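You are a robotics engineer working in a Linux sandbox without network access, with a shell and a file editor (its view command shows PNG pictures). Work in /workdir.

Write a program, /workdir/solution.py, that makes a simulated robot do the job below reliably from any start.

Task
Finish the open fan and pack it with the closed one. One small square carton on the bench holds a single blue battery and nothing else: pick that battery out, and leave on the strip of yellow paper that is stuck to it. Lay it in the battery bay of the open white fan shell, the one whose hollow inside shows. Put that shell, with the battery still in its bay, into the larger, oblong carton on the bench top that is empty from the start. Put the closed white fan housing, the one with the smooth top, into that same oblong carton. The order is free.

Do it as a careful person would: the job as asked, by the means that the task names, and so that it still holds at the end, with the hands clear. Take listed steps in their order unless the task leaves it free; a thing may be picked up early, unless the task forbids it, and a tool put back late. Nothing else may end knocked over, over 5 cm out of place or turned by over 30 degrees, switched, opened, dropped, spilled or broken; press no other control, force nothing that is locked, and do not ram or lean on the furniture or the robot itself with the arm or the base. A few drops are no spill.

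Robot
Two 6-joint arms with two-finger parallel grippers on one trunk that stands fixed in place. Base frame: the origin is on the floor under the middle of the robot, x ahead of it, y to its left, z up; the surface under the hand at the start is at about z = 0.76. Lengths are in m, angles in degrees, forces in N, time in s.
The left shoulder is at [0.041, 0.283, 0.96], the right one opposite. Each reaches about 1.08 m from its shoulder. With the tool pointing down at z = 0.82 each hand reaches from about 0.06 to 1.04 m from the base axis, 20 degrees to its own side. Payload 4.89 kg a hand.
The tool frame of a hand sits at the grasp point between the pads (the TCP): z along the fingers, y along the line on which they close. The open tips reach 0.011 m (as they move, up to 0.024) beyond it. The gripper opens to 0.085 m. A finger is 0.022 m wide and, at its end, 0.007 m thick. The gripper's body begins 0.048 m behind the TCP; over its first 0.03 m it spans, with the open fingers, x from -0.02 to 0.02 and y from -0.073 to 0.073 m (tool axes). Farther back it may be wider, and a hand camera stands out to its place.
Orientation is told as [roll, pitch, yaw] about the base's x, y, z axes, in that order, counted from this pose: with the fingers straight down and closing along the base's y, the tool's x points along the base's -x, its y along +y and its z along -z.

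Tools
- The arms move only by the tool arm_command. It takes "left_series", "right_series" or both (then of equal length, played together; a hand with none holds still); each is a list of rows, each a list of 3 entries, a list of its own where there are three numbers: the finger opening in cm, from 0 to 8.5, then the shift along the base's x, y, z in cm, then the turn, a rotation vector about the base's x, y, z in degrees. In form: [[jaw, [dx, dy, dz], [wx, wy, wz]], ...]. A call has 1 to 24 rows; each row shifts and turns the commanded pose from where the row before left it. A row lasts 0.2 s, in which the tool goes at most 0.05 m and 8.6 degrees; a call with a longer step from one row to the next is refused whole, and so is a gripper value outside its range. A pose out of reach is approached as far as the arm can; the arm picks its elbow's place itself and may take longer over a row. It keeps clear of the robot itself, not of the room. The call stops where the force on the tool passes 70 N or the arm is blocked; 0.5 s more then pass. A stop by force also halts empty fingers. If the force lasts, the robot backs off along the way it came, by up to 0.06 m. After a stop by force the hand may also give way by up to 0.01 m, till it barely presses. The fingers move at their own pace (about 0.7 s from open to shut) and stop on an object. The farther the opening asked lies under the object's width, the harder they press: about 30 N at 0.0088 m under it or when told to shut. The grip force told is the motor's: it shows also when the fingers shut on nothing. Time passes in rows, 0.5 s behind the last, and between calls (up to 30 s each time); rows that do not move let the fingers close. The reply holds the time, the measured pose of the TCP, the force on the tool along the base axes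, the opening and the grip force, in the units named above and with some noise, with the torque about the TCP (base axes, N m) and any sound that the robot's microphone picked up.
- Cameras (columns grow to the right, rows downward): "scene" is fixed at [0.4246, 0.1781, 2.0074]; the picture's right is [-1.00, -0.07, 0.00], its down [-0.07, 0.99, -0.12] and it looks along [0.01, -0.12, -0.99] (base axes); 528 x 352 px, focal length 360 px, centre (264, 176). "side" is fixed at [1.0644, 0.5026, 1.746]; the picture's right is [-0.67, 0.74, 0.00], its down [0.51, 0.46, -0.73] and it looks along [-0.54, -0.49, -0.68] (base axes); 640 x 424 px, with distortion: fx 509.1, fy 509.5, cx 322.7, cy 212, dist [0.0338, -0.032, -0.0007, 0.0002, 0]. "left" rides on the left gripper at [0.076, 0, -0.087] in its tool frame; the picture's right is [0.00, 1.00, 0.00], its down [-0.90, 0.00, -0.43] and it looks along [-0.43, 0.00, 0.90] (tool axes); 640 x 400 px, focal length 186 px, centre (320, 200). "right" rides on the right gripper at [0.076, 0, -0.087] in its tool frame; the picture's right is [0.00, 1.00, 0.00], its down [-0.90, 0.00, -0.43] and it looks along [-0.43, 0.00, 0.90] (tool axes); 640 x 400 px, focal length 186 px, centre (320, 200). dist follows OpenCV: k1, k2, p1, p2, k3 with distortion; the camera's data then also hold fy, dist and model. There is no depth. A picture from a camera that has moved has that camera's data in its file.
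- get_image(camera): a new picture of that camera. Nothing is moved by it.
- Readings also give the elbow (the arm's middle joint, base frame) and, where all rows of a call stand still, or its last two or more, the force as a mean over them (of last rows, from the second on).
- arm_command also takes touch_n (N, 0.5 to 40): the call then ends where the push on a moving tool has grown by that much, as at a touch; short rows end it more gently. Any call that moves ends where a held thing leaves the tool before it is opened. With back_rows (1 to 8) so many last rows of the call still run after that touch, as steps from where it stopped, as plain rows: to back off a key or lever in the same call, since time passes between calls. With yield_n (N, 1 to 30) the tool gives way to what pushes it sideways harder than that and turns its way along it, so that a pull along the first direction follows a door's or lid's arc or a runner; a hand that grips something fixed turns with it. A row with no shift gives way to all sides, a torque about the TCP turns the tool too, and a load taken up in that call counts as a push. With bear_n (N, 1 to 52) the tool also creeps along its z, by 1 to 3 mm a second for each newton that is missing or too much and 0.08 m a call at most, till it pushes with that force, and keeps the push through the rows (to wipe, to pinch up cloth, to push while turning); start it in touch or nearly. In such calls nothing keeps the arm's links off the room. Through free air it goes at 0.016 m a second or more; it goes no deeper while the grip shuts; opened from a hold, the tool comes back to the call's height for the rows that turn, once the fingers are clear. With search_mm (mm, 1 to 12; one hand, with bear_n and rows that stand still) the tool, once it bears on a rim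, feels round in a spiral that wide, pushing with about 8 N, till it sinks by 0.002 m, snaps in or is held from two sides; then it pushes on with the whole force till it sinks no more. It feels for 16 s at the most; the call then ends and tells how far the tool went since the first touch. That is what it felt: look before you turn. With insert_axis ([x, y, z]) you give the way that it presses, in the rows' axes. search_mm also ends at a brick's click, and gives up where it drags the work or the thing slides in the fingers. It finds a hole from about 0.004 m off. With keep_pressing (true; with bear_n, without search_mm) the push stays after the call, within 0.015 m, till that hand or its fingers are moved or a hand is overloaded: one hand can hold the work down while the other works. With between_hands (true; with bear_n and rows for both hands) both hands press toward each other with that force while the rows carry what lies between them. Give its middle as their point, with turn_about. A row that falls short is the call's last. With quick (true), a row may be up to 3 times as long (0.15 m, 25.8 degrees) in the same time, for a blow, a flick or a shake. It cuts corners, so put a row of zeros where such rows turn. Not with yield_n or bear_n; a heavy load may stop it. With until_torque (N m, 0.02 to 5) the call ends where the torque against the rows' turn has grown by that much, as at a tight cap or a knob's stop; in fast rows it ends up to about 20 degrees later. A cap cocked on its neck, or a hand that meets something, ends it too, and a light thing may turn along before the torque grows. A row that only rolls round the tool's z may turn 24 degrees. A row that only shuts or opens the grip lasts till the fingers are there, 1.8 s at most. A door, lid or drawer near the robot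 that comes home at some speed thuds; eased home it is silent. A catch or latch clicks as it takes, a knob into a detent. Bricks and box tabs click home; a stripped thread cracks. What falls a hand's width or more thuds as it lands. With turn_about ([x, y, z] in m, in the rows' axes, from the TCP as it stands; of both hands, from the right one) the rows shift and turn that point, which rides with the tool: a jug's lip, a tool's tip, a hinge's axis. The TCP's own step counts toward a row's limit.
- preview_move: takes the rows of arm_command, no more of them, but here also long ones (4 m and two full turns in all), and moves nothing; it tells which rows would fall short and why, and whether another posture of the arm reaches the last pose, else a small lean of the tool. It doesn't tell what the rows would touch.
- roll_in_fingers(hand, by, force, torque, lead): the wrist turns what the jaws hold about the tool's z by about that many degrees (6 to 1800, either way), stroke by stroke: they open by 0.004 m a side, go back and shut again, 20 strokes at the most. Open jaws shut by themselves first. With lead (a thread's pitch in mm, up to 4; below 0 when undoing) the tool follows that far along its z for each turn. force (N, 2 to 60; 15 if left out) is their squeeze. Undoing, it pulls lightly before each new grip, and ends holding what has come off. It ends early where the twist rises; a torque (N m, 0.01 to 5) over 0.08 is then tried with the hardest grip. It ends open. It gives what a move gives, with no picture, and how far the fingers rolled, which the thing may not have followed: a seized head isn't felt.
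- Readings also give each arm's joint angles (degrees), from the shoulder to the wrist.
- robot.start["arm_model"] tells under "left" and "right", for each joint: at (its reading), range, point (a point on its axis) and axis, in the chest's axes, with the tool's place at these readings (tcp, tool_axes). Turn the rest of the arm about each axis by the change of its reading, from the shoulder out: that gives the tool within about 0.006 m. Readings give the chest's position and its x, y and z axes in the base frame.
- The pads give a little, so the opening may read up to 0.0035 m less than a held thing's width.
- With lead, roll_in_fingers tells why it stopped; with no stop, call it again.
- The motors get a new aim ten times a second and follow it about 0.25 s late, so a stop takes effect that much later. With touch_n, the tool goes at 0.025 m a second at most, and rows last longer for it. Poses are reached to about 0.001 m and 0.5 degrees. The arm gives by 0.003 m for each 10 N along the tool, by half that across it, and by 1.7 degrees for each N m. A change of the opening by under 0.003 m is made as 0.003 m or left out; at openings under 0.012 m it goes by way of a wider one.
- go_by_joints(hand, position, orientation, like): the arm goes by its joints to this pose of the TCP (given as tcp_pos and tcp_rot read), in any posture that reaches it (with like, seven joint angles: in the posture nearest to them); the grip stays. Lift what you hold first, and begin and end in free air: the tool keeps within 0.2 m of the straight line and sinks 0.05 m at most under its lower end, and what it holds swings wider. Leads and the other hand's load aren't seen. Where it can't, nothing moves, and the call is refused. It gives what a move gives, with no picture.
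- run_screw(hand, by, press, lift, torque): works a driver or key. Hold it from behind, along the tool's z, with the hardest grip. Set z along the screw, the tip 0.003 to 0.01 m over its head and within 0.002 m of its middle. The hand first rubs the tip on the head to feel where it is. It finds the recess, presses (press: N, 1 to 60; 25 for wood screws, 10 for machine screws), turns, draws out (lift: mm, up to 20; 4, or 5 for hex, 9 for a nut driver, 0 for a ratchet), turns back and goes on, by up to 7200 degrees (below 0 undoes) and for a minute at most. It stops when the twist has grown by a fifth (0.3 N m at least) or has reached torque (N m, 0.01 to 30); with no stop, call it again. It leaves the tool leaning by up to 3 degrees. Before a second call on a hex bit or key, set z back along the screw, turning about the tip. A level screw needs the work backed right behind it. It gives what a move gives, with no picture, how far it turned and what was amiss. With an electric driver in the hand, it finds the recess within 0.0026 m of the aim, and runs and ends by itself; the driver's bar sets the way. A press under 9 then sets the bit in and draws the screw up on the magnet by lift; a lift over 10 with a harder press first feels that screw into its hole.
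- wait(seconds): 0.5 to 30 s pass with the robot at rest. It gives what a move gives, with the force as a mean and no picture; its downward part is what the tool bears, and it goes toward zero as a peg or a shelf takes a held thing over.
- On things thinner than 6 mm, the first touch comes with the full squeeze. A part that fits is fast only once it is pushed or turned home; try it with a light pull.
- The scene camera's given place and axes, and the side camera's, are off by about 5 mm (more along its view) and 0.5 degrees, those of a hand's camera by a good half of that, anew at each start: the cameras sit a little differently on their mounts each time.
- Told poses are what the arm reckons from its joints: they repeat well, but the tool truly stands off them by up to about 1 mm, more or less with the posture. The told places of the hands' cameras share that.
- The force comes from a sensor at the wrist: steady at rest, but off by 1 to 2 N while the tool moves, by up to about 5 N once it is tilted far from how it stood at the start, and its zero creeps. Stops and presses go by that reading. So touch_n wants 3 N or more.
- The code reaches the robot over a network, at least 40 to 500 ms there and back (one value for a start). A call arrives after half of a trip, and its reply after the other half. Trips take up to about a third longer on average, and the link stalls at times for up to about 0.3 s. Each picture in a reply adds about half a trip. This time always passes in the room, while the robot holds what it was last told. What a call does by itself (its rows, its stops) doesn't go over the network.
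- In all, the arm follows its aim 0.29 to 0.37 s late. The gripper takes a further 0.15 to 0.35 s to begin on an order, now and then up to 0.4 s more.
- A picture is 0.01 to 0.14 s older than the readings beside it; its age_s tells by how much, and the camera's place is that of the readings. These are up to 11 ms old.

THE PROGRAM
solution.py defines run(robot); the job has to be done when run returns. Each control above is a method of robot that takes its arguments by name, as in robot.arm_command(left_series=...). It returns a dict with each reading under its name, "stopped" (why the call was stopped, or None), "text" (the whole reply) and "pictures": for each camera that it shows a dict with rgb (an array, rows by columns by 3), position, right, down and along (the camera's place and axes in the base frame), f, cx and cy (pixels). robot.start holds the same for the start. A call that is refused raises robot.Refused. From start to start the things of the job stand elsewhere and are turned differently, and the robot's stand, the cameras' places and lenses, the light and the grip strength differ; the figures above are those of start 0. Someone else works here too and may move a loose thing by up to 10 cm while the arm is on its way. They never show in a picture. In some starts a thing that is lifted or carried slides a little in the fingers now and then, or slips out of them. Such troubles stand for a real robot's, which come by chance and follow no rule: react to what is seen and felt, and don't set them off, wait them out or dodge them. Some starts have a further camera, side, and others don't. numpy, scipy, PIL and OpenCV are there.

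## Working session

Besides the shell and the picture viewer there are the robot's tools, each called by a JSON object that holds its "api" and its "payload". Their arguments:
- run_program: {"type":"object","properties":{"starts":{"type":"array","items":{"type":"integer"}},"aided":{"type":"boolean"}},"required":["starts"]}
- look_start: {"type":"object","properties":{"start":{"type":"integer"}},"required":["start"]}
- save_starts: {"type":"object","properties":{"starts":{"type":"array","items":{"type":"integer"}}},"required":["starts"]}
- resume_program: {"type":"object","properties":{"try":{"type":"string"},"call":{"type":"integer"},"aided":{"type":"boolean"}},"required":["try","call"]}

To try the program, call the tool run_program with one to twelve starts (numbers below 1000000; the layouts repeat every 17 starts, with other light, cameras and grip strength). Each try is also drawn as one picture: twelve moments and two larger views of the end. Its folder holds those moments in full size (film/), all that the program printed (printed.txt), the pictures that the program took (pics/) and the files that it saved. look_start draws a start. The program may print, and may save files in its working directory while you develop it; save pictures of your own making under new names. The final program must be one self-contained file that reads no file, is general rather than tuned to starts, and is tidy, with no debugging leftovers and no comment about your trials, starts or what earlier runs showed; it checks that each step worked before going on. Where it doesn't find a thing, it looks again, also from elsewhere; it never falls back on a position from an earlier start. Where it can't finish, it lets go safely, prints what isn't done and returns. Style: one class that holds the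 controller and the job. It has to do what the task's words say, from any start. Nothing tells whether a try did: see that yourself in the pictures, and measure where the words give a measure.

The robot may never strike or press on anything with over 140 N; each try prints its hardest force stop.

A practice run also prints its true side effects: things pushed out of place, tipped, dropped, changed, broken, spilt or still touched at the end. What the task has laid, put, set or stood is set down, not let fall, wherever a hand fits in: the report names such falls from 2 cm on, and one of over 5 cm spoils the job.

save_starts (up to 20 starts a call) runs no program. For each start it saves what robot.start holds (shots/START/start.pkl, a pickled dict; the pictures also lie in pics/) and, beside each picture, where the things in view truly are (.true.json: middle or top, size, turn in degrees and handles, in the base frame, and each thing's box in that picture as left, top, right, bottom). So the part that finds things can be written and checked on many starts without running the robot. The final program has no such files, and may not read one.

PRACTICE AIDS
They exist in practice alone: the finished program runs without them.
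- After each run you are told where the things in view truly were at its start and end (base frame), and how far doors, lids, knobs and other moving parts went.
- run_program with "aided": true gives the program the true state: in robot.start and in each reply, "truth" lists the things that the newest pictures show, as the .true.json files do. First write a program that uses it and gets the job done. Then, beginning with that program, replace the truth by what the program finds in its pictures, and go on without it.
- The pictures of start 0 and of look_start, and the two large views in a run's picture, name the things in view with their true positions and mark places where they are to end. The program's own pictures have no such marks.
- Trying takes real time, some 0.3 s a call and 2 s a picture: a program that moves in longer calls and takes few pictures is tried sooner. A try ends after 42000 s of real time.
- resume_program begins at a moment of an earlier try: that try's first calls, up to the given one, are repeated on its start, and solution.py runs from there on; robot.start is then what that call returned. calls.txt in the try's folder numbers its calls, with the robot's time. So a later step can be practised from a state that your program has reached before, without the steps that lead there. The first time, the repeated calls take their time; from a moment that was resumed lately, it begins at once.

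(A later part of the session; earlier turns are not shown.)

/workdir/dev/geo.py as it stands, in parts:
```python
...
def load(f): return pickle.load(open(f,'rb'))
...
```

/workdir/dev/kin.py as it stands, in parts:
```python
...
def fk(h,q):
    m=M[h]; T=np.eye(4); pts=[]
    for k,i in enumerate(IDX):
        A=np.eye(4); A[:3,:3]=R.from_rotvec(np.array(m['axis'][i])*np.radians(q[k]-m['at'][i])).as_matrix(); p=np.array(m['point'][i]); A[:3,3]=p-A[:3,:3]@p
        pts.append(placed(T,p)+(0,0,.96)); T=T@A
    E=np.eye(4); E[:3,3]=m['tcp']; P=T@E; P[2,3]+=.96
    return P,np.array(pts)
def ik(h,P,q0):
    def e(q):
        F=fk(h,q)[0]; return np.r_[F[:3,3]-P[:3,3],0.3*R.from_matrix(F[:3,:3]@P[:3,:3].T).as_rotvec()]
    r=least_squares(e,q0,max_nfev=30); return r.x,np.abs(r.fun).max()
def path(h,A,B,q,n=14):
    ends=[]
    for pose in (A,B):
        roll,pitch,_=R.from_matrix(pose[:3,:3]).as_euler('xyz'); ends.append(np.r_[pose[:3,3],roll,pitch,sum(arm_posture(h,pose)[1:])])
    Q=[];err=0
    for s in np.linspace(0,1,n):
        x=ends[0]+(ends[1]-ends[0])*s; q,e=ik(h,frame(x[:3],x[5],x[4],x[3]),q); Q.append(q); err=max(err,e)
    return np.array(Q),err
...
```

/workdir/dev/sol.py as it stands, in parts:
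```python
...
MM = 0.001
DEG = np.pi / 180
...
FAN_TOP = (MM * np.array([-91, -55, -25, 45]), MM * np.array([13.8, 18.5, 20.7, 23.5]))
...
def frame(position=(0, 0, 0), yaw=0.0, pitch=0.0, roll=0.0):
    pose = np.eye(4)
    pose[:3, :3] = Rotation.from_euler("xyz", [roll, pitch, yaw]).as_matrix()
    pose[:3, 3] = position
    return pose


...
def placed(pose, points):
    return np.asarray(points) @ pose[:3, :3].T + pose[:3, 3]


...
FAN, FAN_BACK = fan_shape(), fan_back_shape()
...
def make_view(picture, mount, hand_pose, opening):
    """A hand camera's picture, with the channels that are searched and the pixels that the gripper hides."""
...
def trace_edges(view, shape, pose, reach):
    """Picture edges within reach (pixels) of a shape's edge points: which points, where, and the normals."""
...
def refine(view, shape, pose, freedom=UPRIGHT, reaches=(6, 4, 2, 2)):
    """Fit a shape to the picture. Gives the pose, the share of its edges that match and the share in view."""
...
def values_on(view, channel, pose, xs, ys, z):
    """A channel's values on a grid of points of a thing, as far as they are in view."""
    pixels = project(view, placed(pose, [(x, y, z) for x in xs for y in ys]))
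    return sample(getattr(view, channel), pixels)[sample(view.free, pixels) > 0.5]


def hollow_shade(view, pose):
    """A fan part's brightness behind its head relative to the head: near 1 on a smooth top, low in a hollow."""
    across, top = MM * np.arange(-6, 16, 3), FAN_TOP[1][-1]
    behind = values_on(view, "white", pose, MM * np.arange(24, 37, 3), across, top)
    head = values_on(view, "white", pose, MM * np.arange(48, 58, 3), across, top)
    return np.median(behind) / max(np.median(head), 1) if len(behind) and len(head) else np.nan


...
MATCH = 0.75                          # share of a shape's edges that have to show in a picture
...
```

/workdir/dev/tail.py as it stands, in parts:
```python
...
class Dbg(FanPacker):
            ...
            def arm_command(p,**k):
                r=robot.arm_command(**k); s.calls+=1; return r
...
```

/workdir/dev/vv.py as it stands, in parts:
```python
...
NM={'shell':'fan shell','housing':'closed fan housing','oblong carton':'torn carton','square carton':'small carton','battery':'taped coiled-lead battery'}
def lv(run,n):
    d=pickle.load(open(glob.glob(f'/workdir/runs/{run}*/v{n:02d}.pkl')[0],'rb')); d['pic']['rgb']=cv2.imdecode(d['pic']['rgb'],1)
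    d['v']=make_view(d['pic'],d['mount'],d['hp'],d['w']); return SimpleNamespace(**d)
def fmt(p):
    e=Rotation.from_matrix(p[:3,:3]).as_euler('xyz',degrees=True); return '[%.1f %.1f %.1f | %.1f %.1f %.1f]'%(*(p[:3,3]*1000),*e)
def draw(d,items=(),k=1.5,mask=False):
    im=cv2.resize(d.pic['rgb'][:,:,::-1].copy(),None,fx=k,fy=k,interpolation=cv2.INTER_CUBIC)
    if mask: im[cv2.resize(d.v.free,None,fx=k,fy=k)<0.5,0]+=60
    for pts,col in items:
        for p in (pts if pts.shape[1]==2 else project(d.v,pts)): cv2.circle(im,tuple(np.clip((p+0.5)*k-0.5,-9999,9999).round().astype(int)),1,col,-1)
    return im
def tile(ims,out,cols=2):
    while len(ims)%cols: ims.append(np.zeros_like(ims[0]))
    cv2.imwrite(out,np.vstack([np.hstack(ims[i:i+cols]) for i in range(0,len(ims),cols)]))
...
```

```bash
cd /workdir; for d in $(ls -d runs/*_start10[34] | tail -2); do echo == $d; sed -n '/DROP/,$p' $d/log.txt | grep -v -E "spot oblong|LOOK|spot shell|seated|JAW" | cut -c1-220; done
```

```text
== runs/021_start103
 62 116.9 DROP beside [505.6 23.3 760.0 | 0.0 0.0 6.3] [np.float64(-0.001867419839584801), np.float64(0.00014210433638274403), np.float64(0.0001421043363827579), np.float64(0.0017901660706600609), np.float64(0.0017901660
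 66 131.0 PLACE [-184.0 0.0 0.0 | 0.0 0.0 -90.0] room 2.8 reach True goal [516.8 23.1 785.3 | -0.0 1.0 -173.8]
 69 138.9 STOP stopped in row 7 (right hand): TOUCH [517.2 23.3 787.7 | -0.2 0.8 -173.7] [0.7, -0.3, 0.0] 0.0508 29.9
 75 151.8    spot housing [506.1 22.5 760.0 | 0.0 0.0 6.5] ERR(-0.3 0.7 0.0 -0.5) tilt 0
 87 177.8    spot housing [505.1 45.4 760.0 | 0.0 0.0 8.4] ERR(-0.1 0.9 0.0 -0.6) tilt 0
 89 179.7    spot housing [504.6 45.2 760.0 | 0.0 0.0 8.4] ERR(-0.6 0.8 0.0 -0.6) tilt 0
 89 179.7 GRIP housing right [-10.0 -2.6 29.7 | -7.0 0.0 180.0] open 68 w 48.2 room -9.7
 89 179.7 PUSH [615.9 85.4 789.9 | 0.0 -10.0 128.4] -> [582.5 53.8 789.9 | 0.0 -10.0 128.4] part [504.6 45.2 760.0 | 0.0 0.0 8.4] -> [471.1 31.9 760.0 | 0.0 0.0 -0.0]
101 210.4    spot housing [472.8 27.7 760.0 | 0.0 0.0 1.1] ERR(-0.2 0.1 0.0 0.1) tilt 0
101 210.4 GRIP housing right [10.0 -2.5 29.0 | -7.0 0.0 180.0] open 61 w 51.9 room 1.1
105 224.2    spot housing NO
105 224.2 SETBACK the housing isn't where it was
114 242.3    spot housing [472.8 27.6 760.0 | 0.0 0.0 1.0] ERR(-0.2 0.0 0.0 0.0) tilt 0
114 242.3 GRIP housing right [10.0 -2.5 29.0 | -7.0 0.0 180.0] open 61 w 51.9 room 1.3
118 256.3    spot housing NO
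118 256.3 SETBACK the housing isn't where it was
127 274.7    spot housing [472.8 27.8 760.0 | 0.0 0.0 1.0] ERR(-0.2 0.2 0.0 0.0) tilt 0
127 274.7 GRIP housing right [10.0 -2.5 29.0 | -7.0 0.0 180.0] open 61 w 51.9 room 1.0
131 288.4    spot housing NO
131 288.4 SETBACK the housing isn't where it was
140 306.5    spot housing [472.8 27.8 760.0 | 0.0 0.0 1.0] ERR(-0.2 0.2 0.0 0.0) tilt 0
140 306.5 GRIP housing right [10.0 -2.5 29.0 | -7.0 0.0 180.0] open 61 w 51.9 room 1.1
144 320.3    spot housing NO
144 320.3 SETBACK the housing isn't where it was
153 338.3    spot housing [472.7 27.6 760.0 | 0.0 0.0 1.0] ERR(-0.3 0.0 0.0 0.0) tilt 0
153 338.3 GRIP housing right [10.0 -2.5 29.0 | -7.0 0.0 180.0] open 61 w 51.9 room 1.3
157 352.0    spot housing NO
157 352.0 SETBACK the housing isn't where it was
166 370.3    spot housing [472.7 28.0 760.0 | 0.0 0.0 1.0] ERR(-0.3 0.4 0.0 0.0) tilt 0
166 370.3 GRIP housing right [10.0 -2.5 29.0 | -7.0 0.0 180.0] open 61 w 51.9 room 0.6
170 384.2    spot housing NO
170 384.2 SETBACK the housing isn't where it was
179 402.2    spot housing [472.7 27.6 760.0 | 0.0 0.0 1.0] ERR(-0.3 0.1 0.0 0.0) tilt 0
179 402.2 GRIP housing right [10.0 -2.5 29.0 | -7.0 0.0 180.0] open 61 w 51.9 room 1.2
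183 416.0    spot housing NO
183 416.0 SETBACK the housing isn't where it was
192 434.1    spot housing [472.8 28.1 760.0 | 0.0 0.0 1.0] ERR(-0.2 0.5 0.0 0.0) tilt 0
192 434.1 GRIP housing right [10.0 -2.5 29.0 | -7.0 0.0 180.0] open 61 w 51.9 room 0.6
196 447.8    spot housing NO
196 447.8 SETBACK the housing isn't where it was
205 465.8    spot housing [472.7 27.9 760.0 | 0.0 0.0 1.1] ERR(-0.3 0.3 0.0 0.1) tilt 0
205 465.8 GRIP housing right [10.0 -2.5 29.0 | -7.0 0.0 180.0] open 61 w 51.9 room 0.9
209 479.3    spot housing NO
209 479.3 SETBACK the housing isn't where it was
218 497.3    spot housing [472.5 27.9 760.0 | 0.0 0.0 1.1] ERR(-0.5 0.3 0.0 0.1) tilt 0
222 511.0    spot housing NO
222 511.0 SETBACK the housing isn't where it was
231 528.8    spot housing [472.6 27.9 760.0 | 0.0 0.0 1.0] ERR(-0.4 0.3 0.0 0.0) tilt 0
235 542.5    spot housing NO
235 542.5 SETBACK the housing isn't where it was
244 560.4    spot housing [472.9 27.8 760.0 | 0.0 0.0 1.0] ERR(-0.1 0.3 0.0 0.0) tilt 0
248 574.2    spot housing NO
248 574.2 SETBACK the housing isn't where it was
257 592.0    spot housing [472.7 27.8 760.0 | 0.0 0.0 1.1] ERR(-0.3 0.2 0.0 0.1) tilt 0
261 605.7    spot housing NO
261 605.7 SETBACK the housing isn't where it was
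270 623.7    spot housing [472.7 27.9 760.0 | 0.0 0.0 1.0] ERR(-0.3 0.3 0.0 0.0) tilt 0
270 623.7 GRIP housing right [10.0 -2.5 29.0 | -7.0 0.0 180.0] open 61 w 51.9 room 0.8
274 637.5    spot housing NO
274 637.5 SETBACK the housing isn't where it was
283 655.6    spot housing [472.8 27.9 760.0 | 0.0 0.0 1.0] ERR(-0.2 0.4 0.0 0.0) tilt 0
283 655.6 GRIP housing right [10.0 -2.5 29.0 | -7.0 0.0 180.0] open 61 w 51.9 room 0.7
287 669.3    spot housing NO
287 669.3 SETBACK the housing isn't where it was
296 687.1    spot housing [472.7 27.7 760.0 | 0.0 0.0 1.0] ERR(-0.3 0.1 0.0 0.0) tilt 0
296 687.1 GRIP housing right [10.0 -2.5 29.0 | -7.0 0.0 180.0] open 61 w 51.9 room 1.2
300 700.9    spot housing NO
300 700.9 SETBACK the housing isn't where it was
305 715.7 END real 1155 True True False
== runs/021_start104
 62 137.4 DROP beside [312.5 148.4 760.0 | 0.0 0.0 141.8] [np.float64(0.0005393557541974519), np.float64(0.0005393557541974658), np.float64(0.00010735702421879622)]
 65 146.2 PLACE [-184.0 0.0 0.0 | 0.0 0.0 90.0] room 0.9 reach True goal [303.0 156.3 784.4 | -0.0 1.5 -38.5]
 68 155.0 STOP stopped in row 6 (right hand): TOUCH [302.5 156.1 788.9 | -0.1 1.4 -38.3] [-0.5, 0.3, 1.5] 0.0507 38.7
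 74 169.6    spot housing [311.3 148.5 760.0 | 0.0 0.0 141.9] ERR(-2.1 0.5 0.0 -0.1) tilt 0
 87 203.7    spot housing [323.7 165.7 760.0 | 0.0 0.0 140.5] ERR(-1.6 0.6 0.0 -0.5) tilt 0
 89 206.3    spot housing [323.5 166.2 760.0 | 0.0 0.0 140.4] ERR(-1.2 0.4 0.0 -0.6) tilt 0
 89 206.3 GRIP housing right [0.0 2.6 29.4 | 7.0 0.0 180.0] open 70 w 50.1 room -9.8
 89 206.3 PUSH [249.1 258.2 789.9 | 0.0 -10.0 20.4] -> [261.3 213.8 789.9 | 0.0 -10.0 20.4] part [323.5 166.2 760.0 | 0.0 0.0 140.4] -> [345.2 137.4 760.0 | 0.0 0.0 148.9]
 92 216.9 SETBACK the hand was held up on its way down
 99 231.5    spot housing [323.7 166.3 760.0 | 0.0 0.0 140.4] ERR(-1.4 0.2 0.0 -0.6) tilt 0
 99 231.5 GRIP housing right [-10.0 2.6 29.7 | 7.0 0.0 180.0] open 68 w 48.2 room -9.7
 99 231.5 PUSH [249.3 258.2 789.9 | -0.0 -10.0 20.4] -> [261.5 213.9 789.9 | -0.0 -10.0 20.4] part [323.7 166.3 760.0 | 0.0 0.0 140.4] -> [345.4 137.5 760.0 | 0.0 0.0 148.9]
102 242.1 SETBACK the hand was held up on its way down
109 256.6    spot housing [323.6 166.0 760.0 | 0.0 0.0 140.4] ERR(-1.4 0.4 0.0 -0.6) tilt 0
109 256.6 GRIP housing right [0.0 2.6 29.4 | 7.0 0.0 180.0] open 70 w 50.1 room -9.8
109 256.6 PUSH [249.2 258.0 789.9 | 0.0 -10.0 20.4] -> [261.4 213.7 789.9 | 0.0 -10.0 20.4] part [323.6 166.0 760.0 | 0.0 0.0 140.4] -> [345.3 137.3 760.0 | 0.0 0.0 148.9]
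112 267.2 SETBACK the hand was held up on its way down
119 281.8    spot housing [323.5 165.8 760.0 | 0.0 0.0 140.4] ERR(-1.4 0.7 0.0 -0.6) tilt 0
119 281.8 GRIP housing right [0.0 2.6 29.4 | 7.0 0.0 180.0] open 70 w 50.1 room -9.7
119 281.8 PUSH [249.1 257.8 789.9 | 0.0 -10.0 20.4] -> [261.3 213.5 789.9 | 0.0 -10.0 20.4] part [323.5 165.8 760.0 | 0.0 0.0 140.4] -> [345.2 137.1 760.0 | 0.0 0.0 148.9]
122 292.2 SETBACK the hand was held up on its way down
129 306.9    spot housing [323.4 165.9 760.0 | 0.0 0.0 140.4] ERR(-1.3 0.6 0.0 -0.6) tilt 0
129 306.9 GRIP housing right [0.0 2.6 29.4 | 7.0 0.0 180.0] open 70 w 50.1 room -9.6
129 306.9 PUSH [249.0 257.9 789.9 | -0.0 -10.0 20.4] -> [261.2 213.6 789.9 | -0.0 -10.0 20.4] part [323.4 165.9 760.0 | 0.0 0.0 140.4] -> [345.1 137.2 760.0 | 0.0 0.0 148.9]
132 317.1 SETBACK the hand was held up on its way down
139 331.6    spot housing [323.6 165.8 760.0 | 0.0 0.0 140.4] ERR(-1.5 0.6 0.0 -0.6) tilt 0
139 331.6 GRIP housing right [0.0 2.6 29.4 | 7.0 0.0 180.0] open 70 w 50.1 room -9.8
139 331.6 PUSH [249.2 257.8 789.9 | 0.0 -10.0 20.4] -> [261.4 213.5 789.9 | 0.0 -10.0 20.4] part [323.6 165.8 760.0 | 0.0 0.0 140.4] -> [345.3 137.1 760.0 | 0.0 0.0 148.9]
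142 342.0 SETBACK the hand was held up on its way down
149 356.6    spot housing [323.5 165.9 760.0 | 0.0 0.0 140.4] ERR(-1.5 0.6 0.0 -0.6) tilt 0
149 356.6 GRIP housing right [0.0 2.6 29.4 | 7.0 0.0 180.0] open 70 w 50.1 room -9.7
149 356.6 PUSH [249.1 257.9 789.9 | 0.0 -10.0 20.4] -> [261.3 213.5 789.9 | 0.0 -10.0 20.4] part [323.5 165.9 760.0 | 0.0 0.0 140.4] -> [345.2 137.1 760.0 | 0.0 0.0 148.9]
152 366.8 SETBACK the hand was held up on its way down
159 381.4    spot housing [323.6 165.8 760.0 | 0.0 0.0 140.4] ERR(-1.5 0.6 0.0 -0.6) tilt 0
159 381.4 GRIP housing right [0.0 2.6 29.4 | 7.0 0.0 180.0] open 70 w 50.1 room -9.6
159 381.4 PUSH [249.2 257.8 789.9 | 0.0 -10.0 20.4] -> [261.4 213.5 789.9 | 0.0 -10.0 20.4] part [323.6 165.8 760.0 | 0.0 0.0 140.4] -> [345.3 137.1 760.0 | 0.0 0.0 148.9]
162 391.8 SETBACK the hand was held up on its way down
169 406.4    spot housing [323.6 166.0 760.0 | 0.0 0.0 140.4] ERR(-1.4 0.5 0.0 -0.6) tilt 0
169 406.4 GRIP housing right [0.0 2.6 29.4 | 7.0 0.0 180.0] open 70 w 50.1 room -9.5
169 406.4 PUSH [249.1 258.0 789.9 | -0.0 -10.0 20.4] -> [261.4 213.6 789.9 | -0.0 -10.0 20.4] part [323.6 166.0 760.0 | 0.0 0.0 140.4] -> [345.3 137.2 760.0 | 0.0 0.0 148.9]
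172 417.0 SETBACK the hand was held up on its way down
179 431.6    spot housing [323.8 165.9 760.0 | 0.0 0.0 140.4] ERR(-1.6 0.3 0.0 -0.6) tilt 0
179 431.6 GRIP housing right [0.0 2.6 29.4 | 7.0 0.0 180.0] open 70 w 50.1 room -9.8
179 431.6 PUSH [249.4 257.9 789.9 | -0.0 -10.0 20.4] -> [261.6 213.6 789.9 | -0.0 -10.0 20.4] part [323.8 165.9 760.0 | 0.0 0.0 140.4] -> [345.5 137.2 760.0 | 0.0 0.0 148.9]
182 442.0 SETBACK the hand was held up on its way down
189 456.6    spot housing [323.4 165.8 760.0 | 0.0 0.0 140.4] ERR(-1.3 0.7 0.0 -0.6) tilt 0
189 456.6 GRIP housing right [0.0 2.6 29.4 | 7.0 0.0 180.0] open 70 w 50.1 room -9.7
189 456.6 PUSH [249.0 257.9 789.9 | -0.0 -10.0 20.4] -> [261.2 213.5 789.9 | -0.0 -10.0 20.4] part [323.4 165.8 760.0 | 0.0 0.0 140.4] -> [345.1 137.1 760.0 | 0.0 0.0 148.9]
192 466.9 SETBACK the hand was held up on its way down
199 481.5    spot housing [323.4 165.7 760.0 | 0.0 0.0 140.4] ERR(-1.5 0.7 0.0 -0.6) tilt 0
199 481.5 GRIP housing right [0.0 2.6 29.4 | 7.0 0.0 180.0] open 70 w 50.1 room -9.4
199 481.5 PUSH [249.1 257.8 789.9 | -0.0 -10.0 20.4] -> [261.3 213.4 789.9 | -0.0 -10.0 20.4] part [323.4 165.7 760.0 | 0.0 0.0 140.4] -> [345.1 137.0 760.0 | 0.0 0.0 148.8]
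202 492.3 SETBACK the hand was held up on its way down
209 506.9    spot housing [323.6 165.9 760.0 | 0.0 0.0 140.4] ERR(-1.5 0.5 0.0 -0.6) tilt 0
209 506.9 GRIP housing right [0.0 2.6 29.4 | 7.0 0.0 180.0] open 70 w 50.1 room -9.7
209 506.9 PUSH [249.2 257.9 789.9 | -0.0 -10.0 20.4] -> [261.4 213.5 789.9 | -0.0 -10.0 20.4] part [323.6 165.9 760.0 | 0.0 0.0 140.4] -> [345.3 137.1 760.0 | 0.0 0.0 148.9]
212 517.0 SETBACK the hand was held up on its way down
219 531.6    spot housing [323.6 166.1 760.0 | 0.0 0.0 140.4] ERR(-1.3 0.4 0.0 -0.6) tilt 0
219 531.6 GRIP housing right [-10.0 2.6 29.7 | 7.0 0.0 180.0] open 68 w 48.2 room -9.7
219 531.6 PUSH [249.2 258.1 789.9 | -0.0 -10.0 20.4] -> [261.4 213.7 789.9 | -0.0 -10.0 20.4] part [323.6 166.1 760.0 | 0.0 0.0 140.4] -> [345.2 137.3 760.0 | 0.0 0.0 148.9]
222 541.8 SETBACK the hand was held up on its way down
229 556.4    spot housing [323.6 165.8 760.0 | 0.0 0.0 140.4] ERR(-1.5 0.6 0.0 -0.6) tilt 0
229 556.4 GRIP housing right [0.0 2.6 29.4 | 7.0 0.0 180.0] open 70 w 50.1 room -9.7
229 556.4 PUSH [249.2 257.8 789.9 | 0.0 -10.0 20.4] -> [261.4 213.5 789.9 | 0.0 -10.0 20.4] part [323.6 165.8 760.0 | 0.0 0.0 140.4] -> [345.3 137.1 760.0 | 0.0 0.0 148.9]
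232 566.6 SETBACK the hand was held up on its way down
239 581.2    spot housing [323.3 165.9 760.0 | 0.0 0.0 140.4] ERR(-1.3 0.7 0.0 -0.6) tilt 0
239 581.2 GRIP housing right [-20.0 2.7 30.0 | 7.0 0.0 180.0] open 55 w 46.4 room -8.4
239 581.2 PUSH [248.9 257.9 789.9 | -0.0 -10.0 20.4] -> [261.1 213.6 789.9 | -0.0 -10.0 20.4] part [323.3 165.9 760.0 | 0.0 0.0 140.4] -> [345.0 137.2 760.0 | 0.0 0.0 148.9]
242 591.5 SETBACK the hand was held up on its way down
245 600.5 END real 989 True True False
```

```bash
cd /workdir/dev
sed -n '/DROP/,$p' ../runs/021_start103/log.txt | grep -m3 -B2 "spot housing NO" | cut -c1-200; sed -n '/DROP/,$p' ../runs/021_start104/log.txt | grep -m1 -B4 -A3 "held up" | cut -c1-200; cat vv.py | head -50
```

```text
101 210.4 GRIP housing right [10.0 -2.5 29.0 | -7.0 0.0 180.0] open 61 w 51.9 room 1.1
105 224.2 LOOK 28 right [482.5 21.8 816.7 | -7.0 -0.2 -178.6]
105 224.2    spot housing NO
--
114 242.3 GRIP housing right [10.0 -2.5 29.0 | -7.0 0.0 180.0] open 61 w 51.9 room 1.3
118 256.3 LOOK 32 right [483.0 21.6 816.2 | -7.1 -0.2 -179.3]
118 256.3    spot housing NO
--
127 274.7 GRIP housing right [10.0 -2.5 29.0 | -7.0 0.0 180.0] open 61 w 51.9 room 1.0
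131 288.4 LOOK 36 right [482.6 22.0 817.0 | -7.3 0.0 -178.7]
131 288.4    spot housing NO
 89 206.3    spot housing [323.5 166.2 760.0 | 0.0 0.0 140.4] ERR(-1.2 0.4 0.0 -0.6) tilt 0
 89 206.3 GRIP housing right [0.0 2.6 29.4 | 7.0 0.0 180.0] open 70 w 50.1 room -9.8
 89 206.3 PUSH [249.1 258.2 789.9 | 0.0 -10.0 20.4] -> [261.3 213.8 789.9 | 0.0 -10.0 20.4] part [323.5 166.2 760.0 | 0.0 0.0 140.4] -> [345.2 137.4 760.0 | 0.0 0.0 148.9]
 90 211.4 JAW 0.0 -> 0.0 30.8N [292.8 191.3 889.7 | 0.0 0.4 140.6] [-0.2, -0.1, 0.1]
 92 216.9 SETBACK the hand was held up on its way down
 94 219.3 LOOK 25 right [434.6 304.3 969.9 | 0.1 -0.2 51.7]
 94 219.3    spot oblong carton [426.2 292.6 760.0 | 0.0 0.0 51.8] ERR(1.2 2.4 0.0 -0.2) tilt 0
 96 223.3 LOOK 26 right [481.3 325.4 890.2 | -0.1 0.1 -7.6]
import sys,pickle,glob; sys.path.insert(0,'/workdir/dev')
from sol import *
NM={'shell':'fan shell','housing':'closed fan housing','oblong carton':'torn carton','square carton':'small carton','battery':'taped coiled-lead battery'}
def lv(run,n):
    d=pickle.load(open(glob.glob(f'/workdir/runs/{run}*/v{n:02d}.pkl')[0],'rb')); d['pic']['rgb']=cv2.imdecode(d['pic']['rgb'],1)
    d['v']=make_view(d['pic'],d['mount'],d['hp'],d['w']); return SimpleNamespace(**d)
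def fmt(p):
    e=Rotation.from_matrix(p[:3,:3]).as_euler('xyz',degrees=True); return '[%.1f %.1f %.1f | %.1f %.1f %.1f]'%(*(p[:3,3]*1000),*e)
def draw(d,items=(),k=1.5,mask=False):
    im=cv2.resize(d.pic['rgb'][:,:,::-1].copy(),None,fx=k,fy=k,interpolation=cv2.INTER_CUBIC)
    if mask: im[cv2.resize(d.v.free,None,fx=k,fy=k)<0.5,0]+=60
    for pts,col in items:
        for p in (pts if pts.shape[1]==2 else project(d.v,pts)): cv2.circle(im,tuple(np.clip((p+0.5)*k-0.5,-9999,9999).round().astype(int)),1,col,-1)
    return im
def tile(ims,out,cols=2):
    while len(ims)%cols: ims.append(np.zeros_like(ims[0]))
    cv2.imwrite(out,np.vstack([np.hstack(ims[i:i+cols]) for i in range(0,len(ims),cols)]))
if __name__=='__main__':
    tile([draw(lv(sys.argv[1],int(n)),k=float(sys.argv[3])) for n in sys.argv[4:]],'/workdir/dev/t1.png',int(sys.argv[2]))
```

```bash
cd /workdir/dev; python3 - <<'E'
from vv import *
d=lv('021_start103',28); p=d.poses['housing']
f=refine(d.v,FAN,p); print(fmt(f.pose),f.match,f.shown,hollow_shade(d.v,f.pose))
e=trace_edges(d.v,FAN,p,2); print(e.usable,len(e.points))
tile([draw(d,[(placed(p,FAN.points),(0,0,255)),(e.pixels,(0,255,0))],k=1.6,mask=True)],'t1.png',1)
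E
python3 - <<'E'
import sys; sys.path.insert(0,'/workdir/dev')
import os; os.chdir('/workdir/dev')
from kin import *
for P in (frame((.2491,.2582,.7899),20.4*DEG,-10*DEG),frame((.2491,.2582,.89),20.4*DEG,-10*DEG),frame((.303,.156,.785),-38*DEG),frame((.3276,.3589,.792),102*DEG)):
    q,e=ik('right',P,[60,30,110,140,90,-40]); print(q.round(),e,fk('right',q)[1].round(2).tolist())
E
```

```text
[472.8 28.6 761.0 | 0.0 0.0 0.8] 0.983739837398374 0.99320304 0.73666185
123 105
[ 66.  41.  91. 139.  97.  45.] 2.951155986252729e-11 [[0.06, -0.42, 0.96], [-0.07, -0.36, 0.96], [0.17, -0.16, 1.28], [0.28, 0.1, 1.02], [0.17, 0.15, 1.02], [0.23, 0.25, 0.93]]
[ 66.  33.  88. 128.  97.  45.] 4.4844683522171636e-12 [[0.06, -0.42, 0.96], [-0.07, -0.36, 0.96], [0.15, -0.21, 1.32], [0.28, 0.1, 1.12], [0.17, 0.15, 1.12], [0.23, 0.25, 1.03]]
[ 55.  34. 102. 136.  90.  93.] 1.9975495424429113e-09 [[0.06, -0.42, 0.96], [-0.05, -0.34, 0.96], [0.19, -0.22, 1.31], [0.35, 0.0, 1.03], [0.25, 0.08, 1.03], [0.3, 0.16, 0.93]]
[ 62.  57.  58. 114.  90. -40.] 3.419314276165153e-10 [[0.06, -0.42, 0.96], [-0.06, -0.35, 0.96], [0.22, -0.1, 1.19], [0.39, 0.21, 1.03], [0.28, 0.27, 1.03], [0.33, 0.36, 0.93]]
```

View /workdir/dev/t1.png

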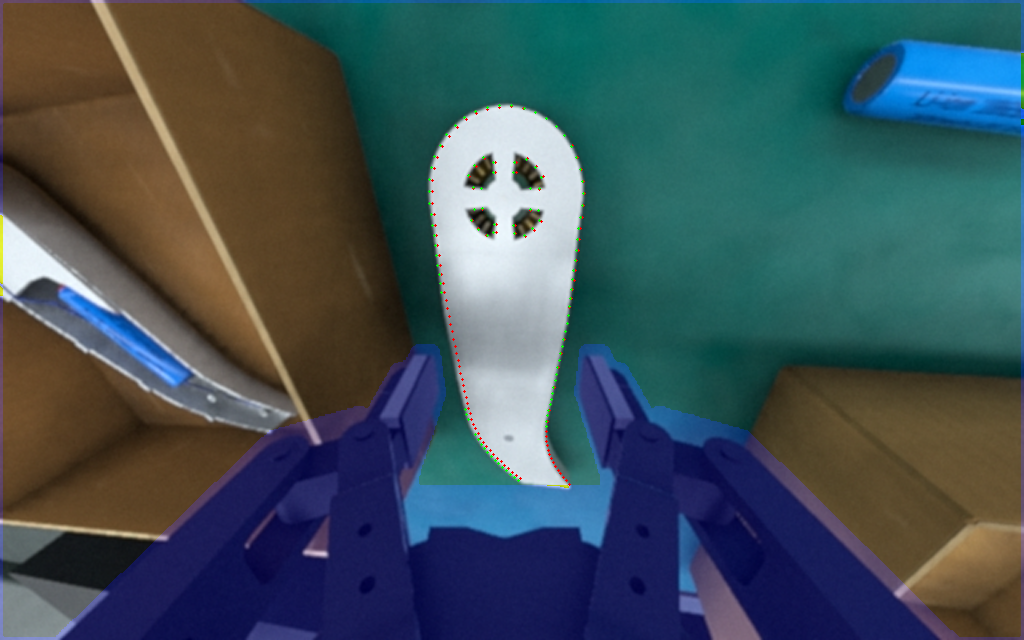

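```bash
cd /workdir/dev; cat > t_shade.py <<'E'
from vv import *
import os
from multiprocessing import Pool
def one(f):
    d=pickle.load(open(f,'rb')); d['pic']['rgb']=cv2.imdecode(d['pic']['rgb'],1); out=[]
    v=make_view(d['pic'],d['mount'],d['hp'],d['w'])
    for name in ('shell','housing'):
        t=d['truth'].get(NM[name])
        if not t or t['tilt']>8 or (d['load'] and d['load'][0]==name): continue
        q=frame(t['centre'],np.radians(t['yaw']))@frame((-0.0069,0.0057,-0.013))
        r=refine(v,FAN,q)
        if r.match<MATCH or r.shown<0.3: continue
        xs=MM*np.arange(16,62,2); top=FAN_TOP[1][-1]
        prof=[np.median(values_on(v,'white',r.pose,[x],MM*np.arange(-6,16,3),top)) if len(values_on(v,'white',r.pose,[x],MM*np.arange(-6,16,3),top)) else np.nan for x in xs]
        dist=np.linalg.norm(v.camera[:3,3]-placed(r.pose,(.04,0,.02)))
        out.append((f,name,d['hp'][2,3],dist,hollow_shade(v,r.pose),np.array(prof),r.match,r.shown))
    return out
fs=sorted(f for f in glob.glob('/workdir/runs/01[0-9]*/v*.pkl'))
with Pool(4) as p: R=[x for o in p.map(one,fs,8) for x in o]
pickle.dump(R,open('shade.pkl','wb')); print(len(fs),len(R))
E
nproc; time timeout 560 python3 t_shade.py; python3 - <<'E'
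import pickle,numpy as np
R=pickle.load(open('/workdir/dev/shade.pkl','rb'))
for lo,hi in ((0,.16),(.16,.27),(.27,.4),(.4,.55),(.55,2)):
    for n in ('shell','housing'):
        a=np.array([r[4] for r in R if r[1]==n and lo<=r[3]<hi]); a=a[~np.isnan(a)]
        if len(a): print(lo,hi,n,len(a),np.percentile(a,[0,1,10,50,90,99,100]).round(2))
E
```

```text
2
1422 1623
0 0.16 shell 23 [0.22 0.23 0.28 0.33 0.46 0.63 0.64]
0 0.16 housing 50 [0.87 0.88 0.91 0.98 1.01 1.08 1.11]
0.16 0.27 shell 641 [0.12 0.17 0.28 0.41 0.56 2.49 3.23]
0.16 0.27 housing 200 [0.91 0.94 0.97 1.   1.04 1.07 1.09]
0.27 0.4 shell 282 [0.22 0.25 0.34 0.42 0.5  0.65 0.67]
0.27 0.4 housing 65 [0.14 0.35 0.97 1.   1.04 1.05 1.05]
0.4 0.55 shell 118 [0.2  0.22 0.3  0.52 0.56 0.66 0.67]
0.4 0.55 housing 66 [0.98 0.98 0.99 1.   1.01 1.02 1.02]
0.55 2 shell 7 [0.34 0.34 0.34 0.49 0.56 0.57 0.57]
0.55 2 housing 80 [0.99 0.99 1.   1.   1.01 1.02 1.02]
real	0m33.962s
user	1m2.462s
sys	0m4.344s
```

```bash
cd /workdir; cat > solution.py <<'E'
import numpy as np
def run(robot):
    r=robot.start; p=np.array(r['left_tcp_pos']); d=(np.array([.42,.45,1.42])-p)/12*100
    r=robot.arm_command(left_series=[[8.5,d.tolist(),[0,0,0]]]*12)
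    p=np.array(r['right_tcp_pos']); d=(np.array([.45,.15,.97])-p)/16*100
    r=robot.arm_command(right_series=[[8.5,d.tolist(),[0,0,0]]]*16)
    p=np.array(r['right_tcp_pos']); f=open('prev.txt','w')
    for z in (0.79,0.89):
      for y in (0.0,0.1,0.2,0.26,0.32,0.4,0.46):
        for yaw in (0,90):
            rows=[[8.5,(100*(np.array([.38,y,z])-p)).tolist(),[0,0,yaw]]]+[[8.5,[-1,0,0],[0,0,0]]]*18
            t=robot.preview_move(right_series=rows)['text']; print(z,y,yaw,t[:420].replace('\n',' '),file=f,flush=True)
E
```

```text
(no output)
```

{"api": "run_program", "payload": {"starts": [104], "aided": true}}

```text
start 104: the program ran to its end; ended at 19 s after 30 calls; force stops 0; side effects: none; picture: runs/022_start104/film.png
truly, at the start (base frame, m): taped coiled-lead battery middle [0.402, -0.24, 0.774], turned 0.0 degrees; battery bay top [0.421, -0.01, 0.762], turned 0.0 degrees; fan shell middle [0.428, -0.016, 0.773], turned 0.0 degrees; torn carton middle [0.425, 0.295, 0.797], turned 142.0 degrees; closed fan housing middle [0.695, -0.521, 0.772], turned -116.0 degrees; battery lead middle [0.589, -0.269, 0.763]; small carton middle [0.385, -0.205, 0.798], turned -88.0 degrees; fan wheel middle [0.497, -0.01, 0.772], turned to 0.0 degrees (shut 0.0, open 360.0); battery middle [0.585, -0.12, 0.769], turned -96.0 degrees; release sheet middle [0.44, -0.503, 0.76], its own corners [[0.392, -0.4, 0.76], [0.352, -0.575, 0.761], [0.488, -0.606, 0.762], [0.528, -0.431, 0.76]], 100% lying open; battery middle [0.491, -0.543, 0.769], turned -5.0 degrees; battery lead middle [0.584, -0.537, 0.762]; battery middle [0.494, -0.572, 0.769], turned 6.0 degrees
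truly, at the end (base frame, m): taped coiled-lead battery middle [0.402, -0.24, 0.774], turned 0.0 degrees; battery bay top [0.421, -0.01, 0.762], turned 0.0 degrees; fan shell middle [0.428, -0.016, 0.773], turned 0.0 degrees; torn carton middle [0.425, 0.295, 0.797], turned 142.0 degrees; closed fan housing middle [0.695, -0.521, 0.772], turned -116.0 degrees; fan wheel middle [0.497, -0.01, 0.772], turned to 0.0 degrees (shut 0.0, open 360.0); battery middle [0.585, -0.12, 0.769], turned -96.0 degrees; small carton middle [0.385, -0.205, 0.798], turned -88.0 degrees
truly, parts that move: fan wheel turns from 0 (shut) to 360 (open) degrees: 0 at the start, 0 to 0 on the way, 0 at the end
```

```bash
cd /workdir; cut -c1-260 $(ls -d runs/*_start104 | tail -1)/prev.txt
```

```text
0.79 0.0 0 every row is in reach
0.79 0.0 90 right hand would fall short: row 18, 19 (row 18: the arm would meet the robot's body; short by 0.01 m and 0.0 degrees; no clear posture reaches the last pose from here; it does with the tool turned by [0.0, 30.0, 0.0] degrees about the base axes)
0.79 0.1 0 every row is in reach
0.79 0.1 90 right hand would fall short: row 18, 19 (row 18: the arm would meet the robot's body; short by 0.011 m and 0.0 degrees; no clear posture reaches the last pose from here; it does with the tool turned by [0.0, 30.0, 0.0] degrees about the base axes)
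0.79 0.2 0 every row is in reach
0.79 0.2 90 right hand would fall short: row 18, 19 (row 18: the arm would meet the robot's body; short by 0.011 m and 0.0 degrees; no clear posture reaches the last pose from here; it does with the tool turned by [0.0, 30.0, 0.0] degrees about the base axes)
0.79 0.26 0 right hand would fall short: row 12, 13, 14, 15, 16, 17, 18, 19 (row 12: the arm would meet the other arm; short by 0.004 m and 0.0 degrees; no clear posture reaches the last pose from here; it does with the tool turned by [21.0, 21.0, 0.0] degrees
0.79 0.26 90 right hand would fall short: row 16, 17, 18, 19 (row 16: the arm would meet the other arm; short by 0.006 m and 0.0 degrees; no clear posture reaches the last pose from here; it does with the tool turned by [0.0, 30.0, 0.0] degrees about the base 
0.79 0.32 0 right hand would fall short: row 12, 13, 14, 15, 16, 17, 18, 19 (row 12: the arm would meet the other arm; short by 0.01 m and 0.0 degrees; no clear posture reaches the last pose from here)
0.79 0.32 90 right hand would fall short: row 14, 15, 16, 17, 18, 19 (row 14: the arm would meet the other arm; short by 0.011 m and 0.0 degrees; no clear posture reaches the last pose from here)
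0.79 0.4 0 right hand would fall short: row 11, 12, 13, 14, 15, 16, 17, 18, 19 (row 11: the arm would meet the other arm; short by 0.009 m and 0.0 degrees; no clear posture reaches the last pose from here; it does with the tool turned by [0.0, 30.0, 0.0] degre
0.79 0.4 90 right hand would fall short: row 11, 12, 13, 14, 15, 16, 17, 18, 19 (row 11: the arm would meet the other arm; short by 0.009 m and 0.0 degrees; no clear posture reaches the last pose from here)
0.79 0.46 0 right hand would fall short: row 1, 2, 3, 13, 14, 15, 16, 17, 18, 19 (row 1: joint 3 at its end (1 is at the shoulder); short by 0.016 m and 0.0 degrees; no clear posture reaches the last pose from here)
0.79 0.46 90 right hand would fall short: row 1, 2, 3, 13, 14, 15, 16, 17, 18, 19 (row 1: joint 3 at its end (1 is at the shoulder); short by 0.016 m and 4.0 degrees; no clear posture reaches the last pose from here)
0.89 0.0 0 every row is in reach
0.89 0.0 90 every row is in reach
0.89 0.1 0 every row is in reach
0.89 0.1 90 every row is in reach
0.89 0.2 0 right hand would fall short: row 16, 17, 18, 19 (row 16: the arm would meet the other arm; short by 0.01 m and 0.0 degrees; no clear posture reaches the last pose from here; it does with the tool turned by [0.0, 30.0, 0.0] degrees about the base axe
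0.89 0.2 90 right hand would fall short: row 19 (row 19: the arm would meet the other arm; short by 0.008 m and 0.0 degrees; no clear posture reaches the last pose from here; it does with the tool turned by [0.0, 15.0, 0.0] degrees about the base axes)
0.89 0.26 0 right hand would fall short: row 10, 11, 12, 13, 14, 15, 16, 17, 18, 19 (row 10: the arm would meet the other arm; short by 0.005 m and 0.0 degrees; no clear posture reaches the last pose from here)
0.89 0.26 90 right hand would fall short: row 12, 13, 14, 15, 16, 17, 18, 19 (row 12: the arm would meet the other arm; short by 0.004 m and 0.0 degrees; no clear posture reaches the last pose from here)
0.89 0.32 0 right hand would fall short: row 10, 11, 12, 13, 14, 15, 16, 17, 18, 19 (row 10: the arm would meet the other arm; short by 0.006 m and 0.0 degrees; no clear posture reaches the last pose from here)
0.89 0.32 90 right hand would fall short: row 12, 13, 14, 15, 16, 17, 18, 19 (row 12: the arm would meet the other arm; short by 0.009 m and 0.0 degrees; no clear posture reaches the last pose from here)
0.89 0.4 0 right hand would fall short: row 15, 16, 17, 18, 19 (row 15: the arm would meet the other arm; short by 0.005 m and 0.0 degrees; no clear posture reaches the last pose from here)
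0.89 0.4 90 right hand would fall short: row 16, 17, 18, 19 (row 16: the arm would meet the other arm; short by 0.011 m and 0.0 degrees; no clear posture reaches the last pose from here)
0.89 0.46 0 right hand would fall short: row 1, 2, 3, 4, 5, 6, 7, 8, 17, 18, 19 (row 1: joint 3 at its end (1 is at the shoulder); short by 0.035 m and 0.0 degrees; no clear posture reaches the last pose from here)
0.89 0.46 90 right hand would fall short: row 1, 2, 3, 4, 5, 6, 7, 8, 18, 19 (row 1: joint 3 at its end (1 is at the shoulder); short by 0.034 m and 9.0 degrees; no clear posture reaches the last pose from here)
```

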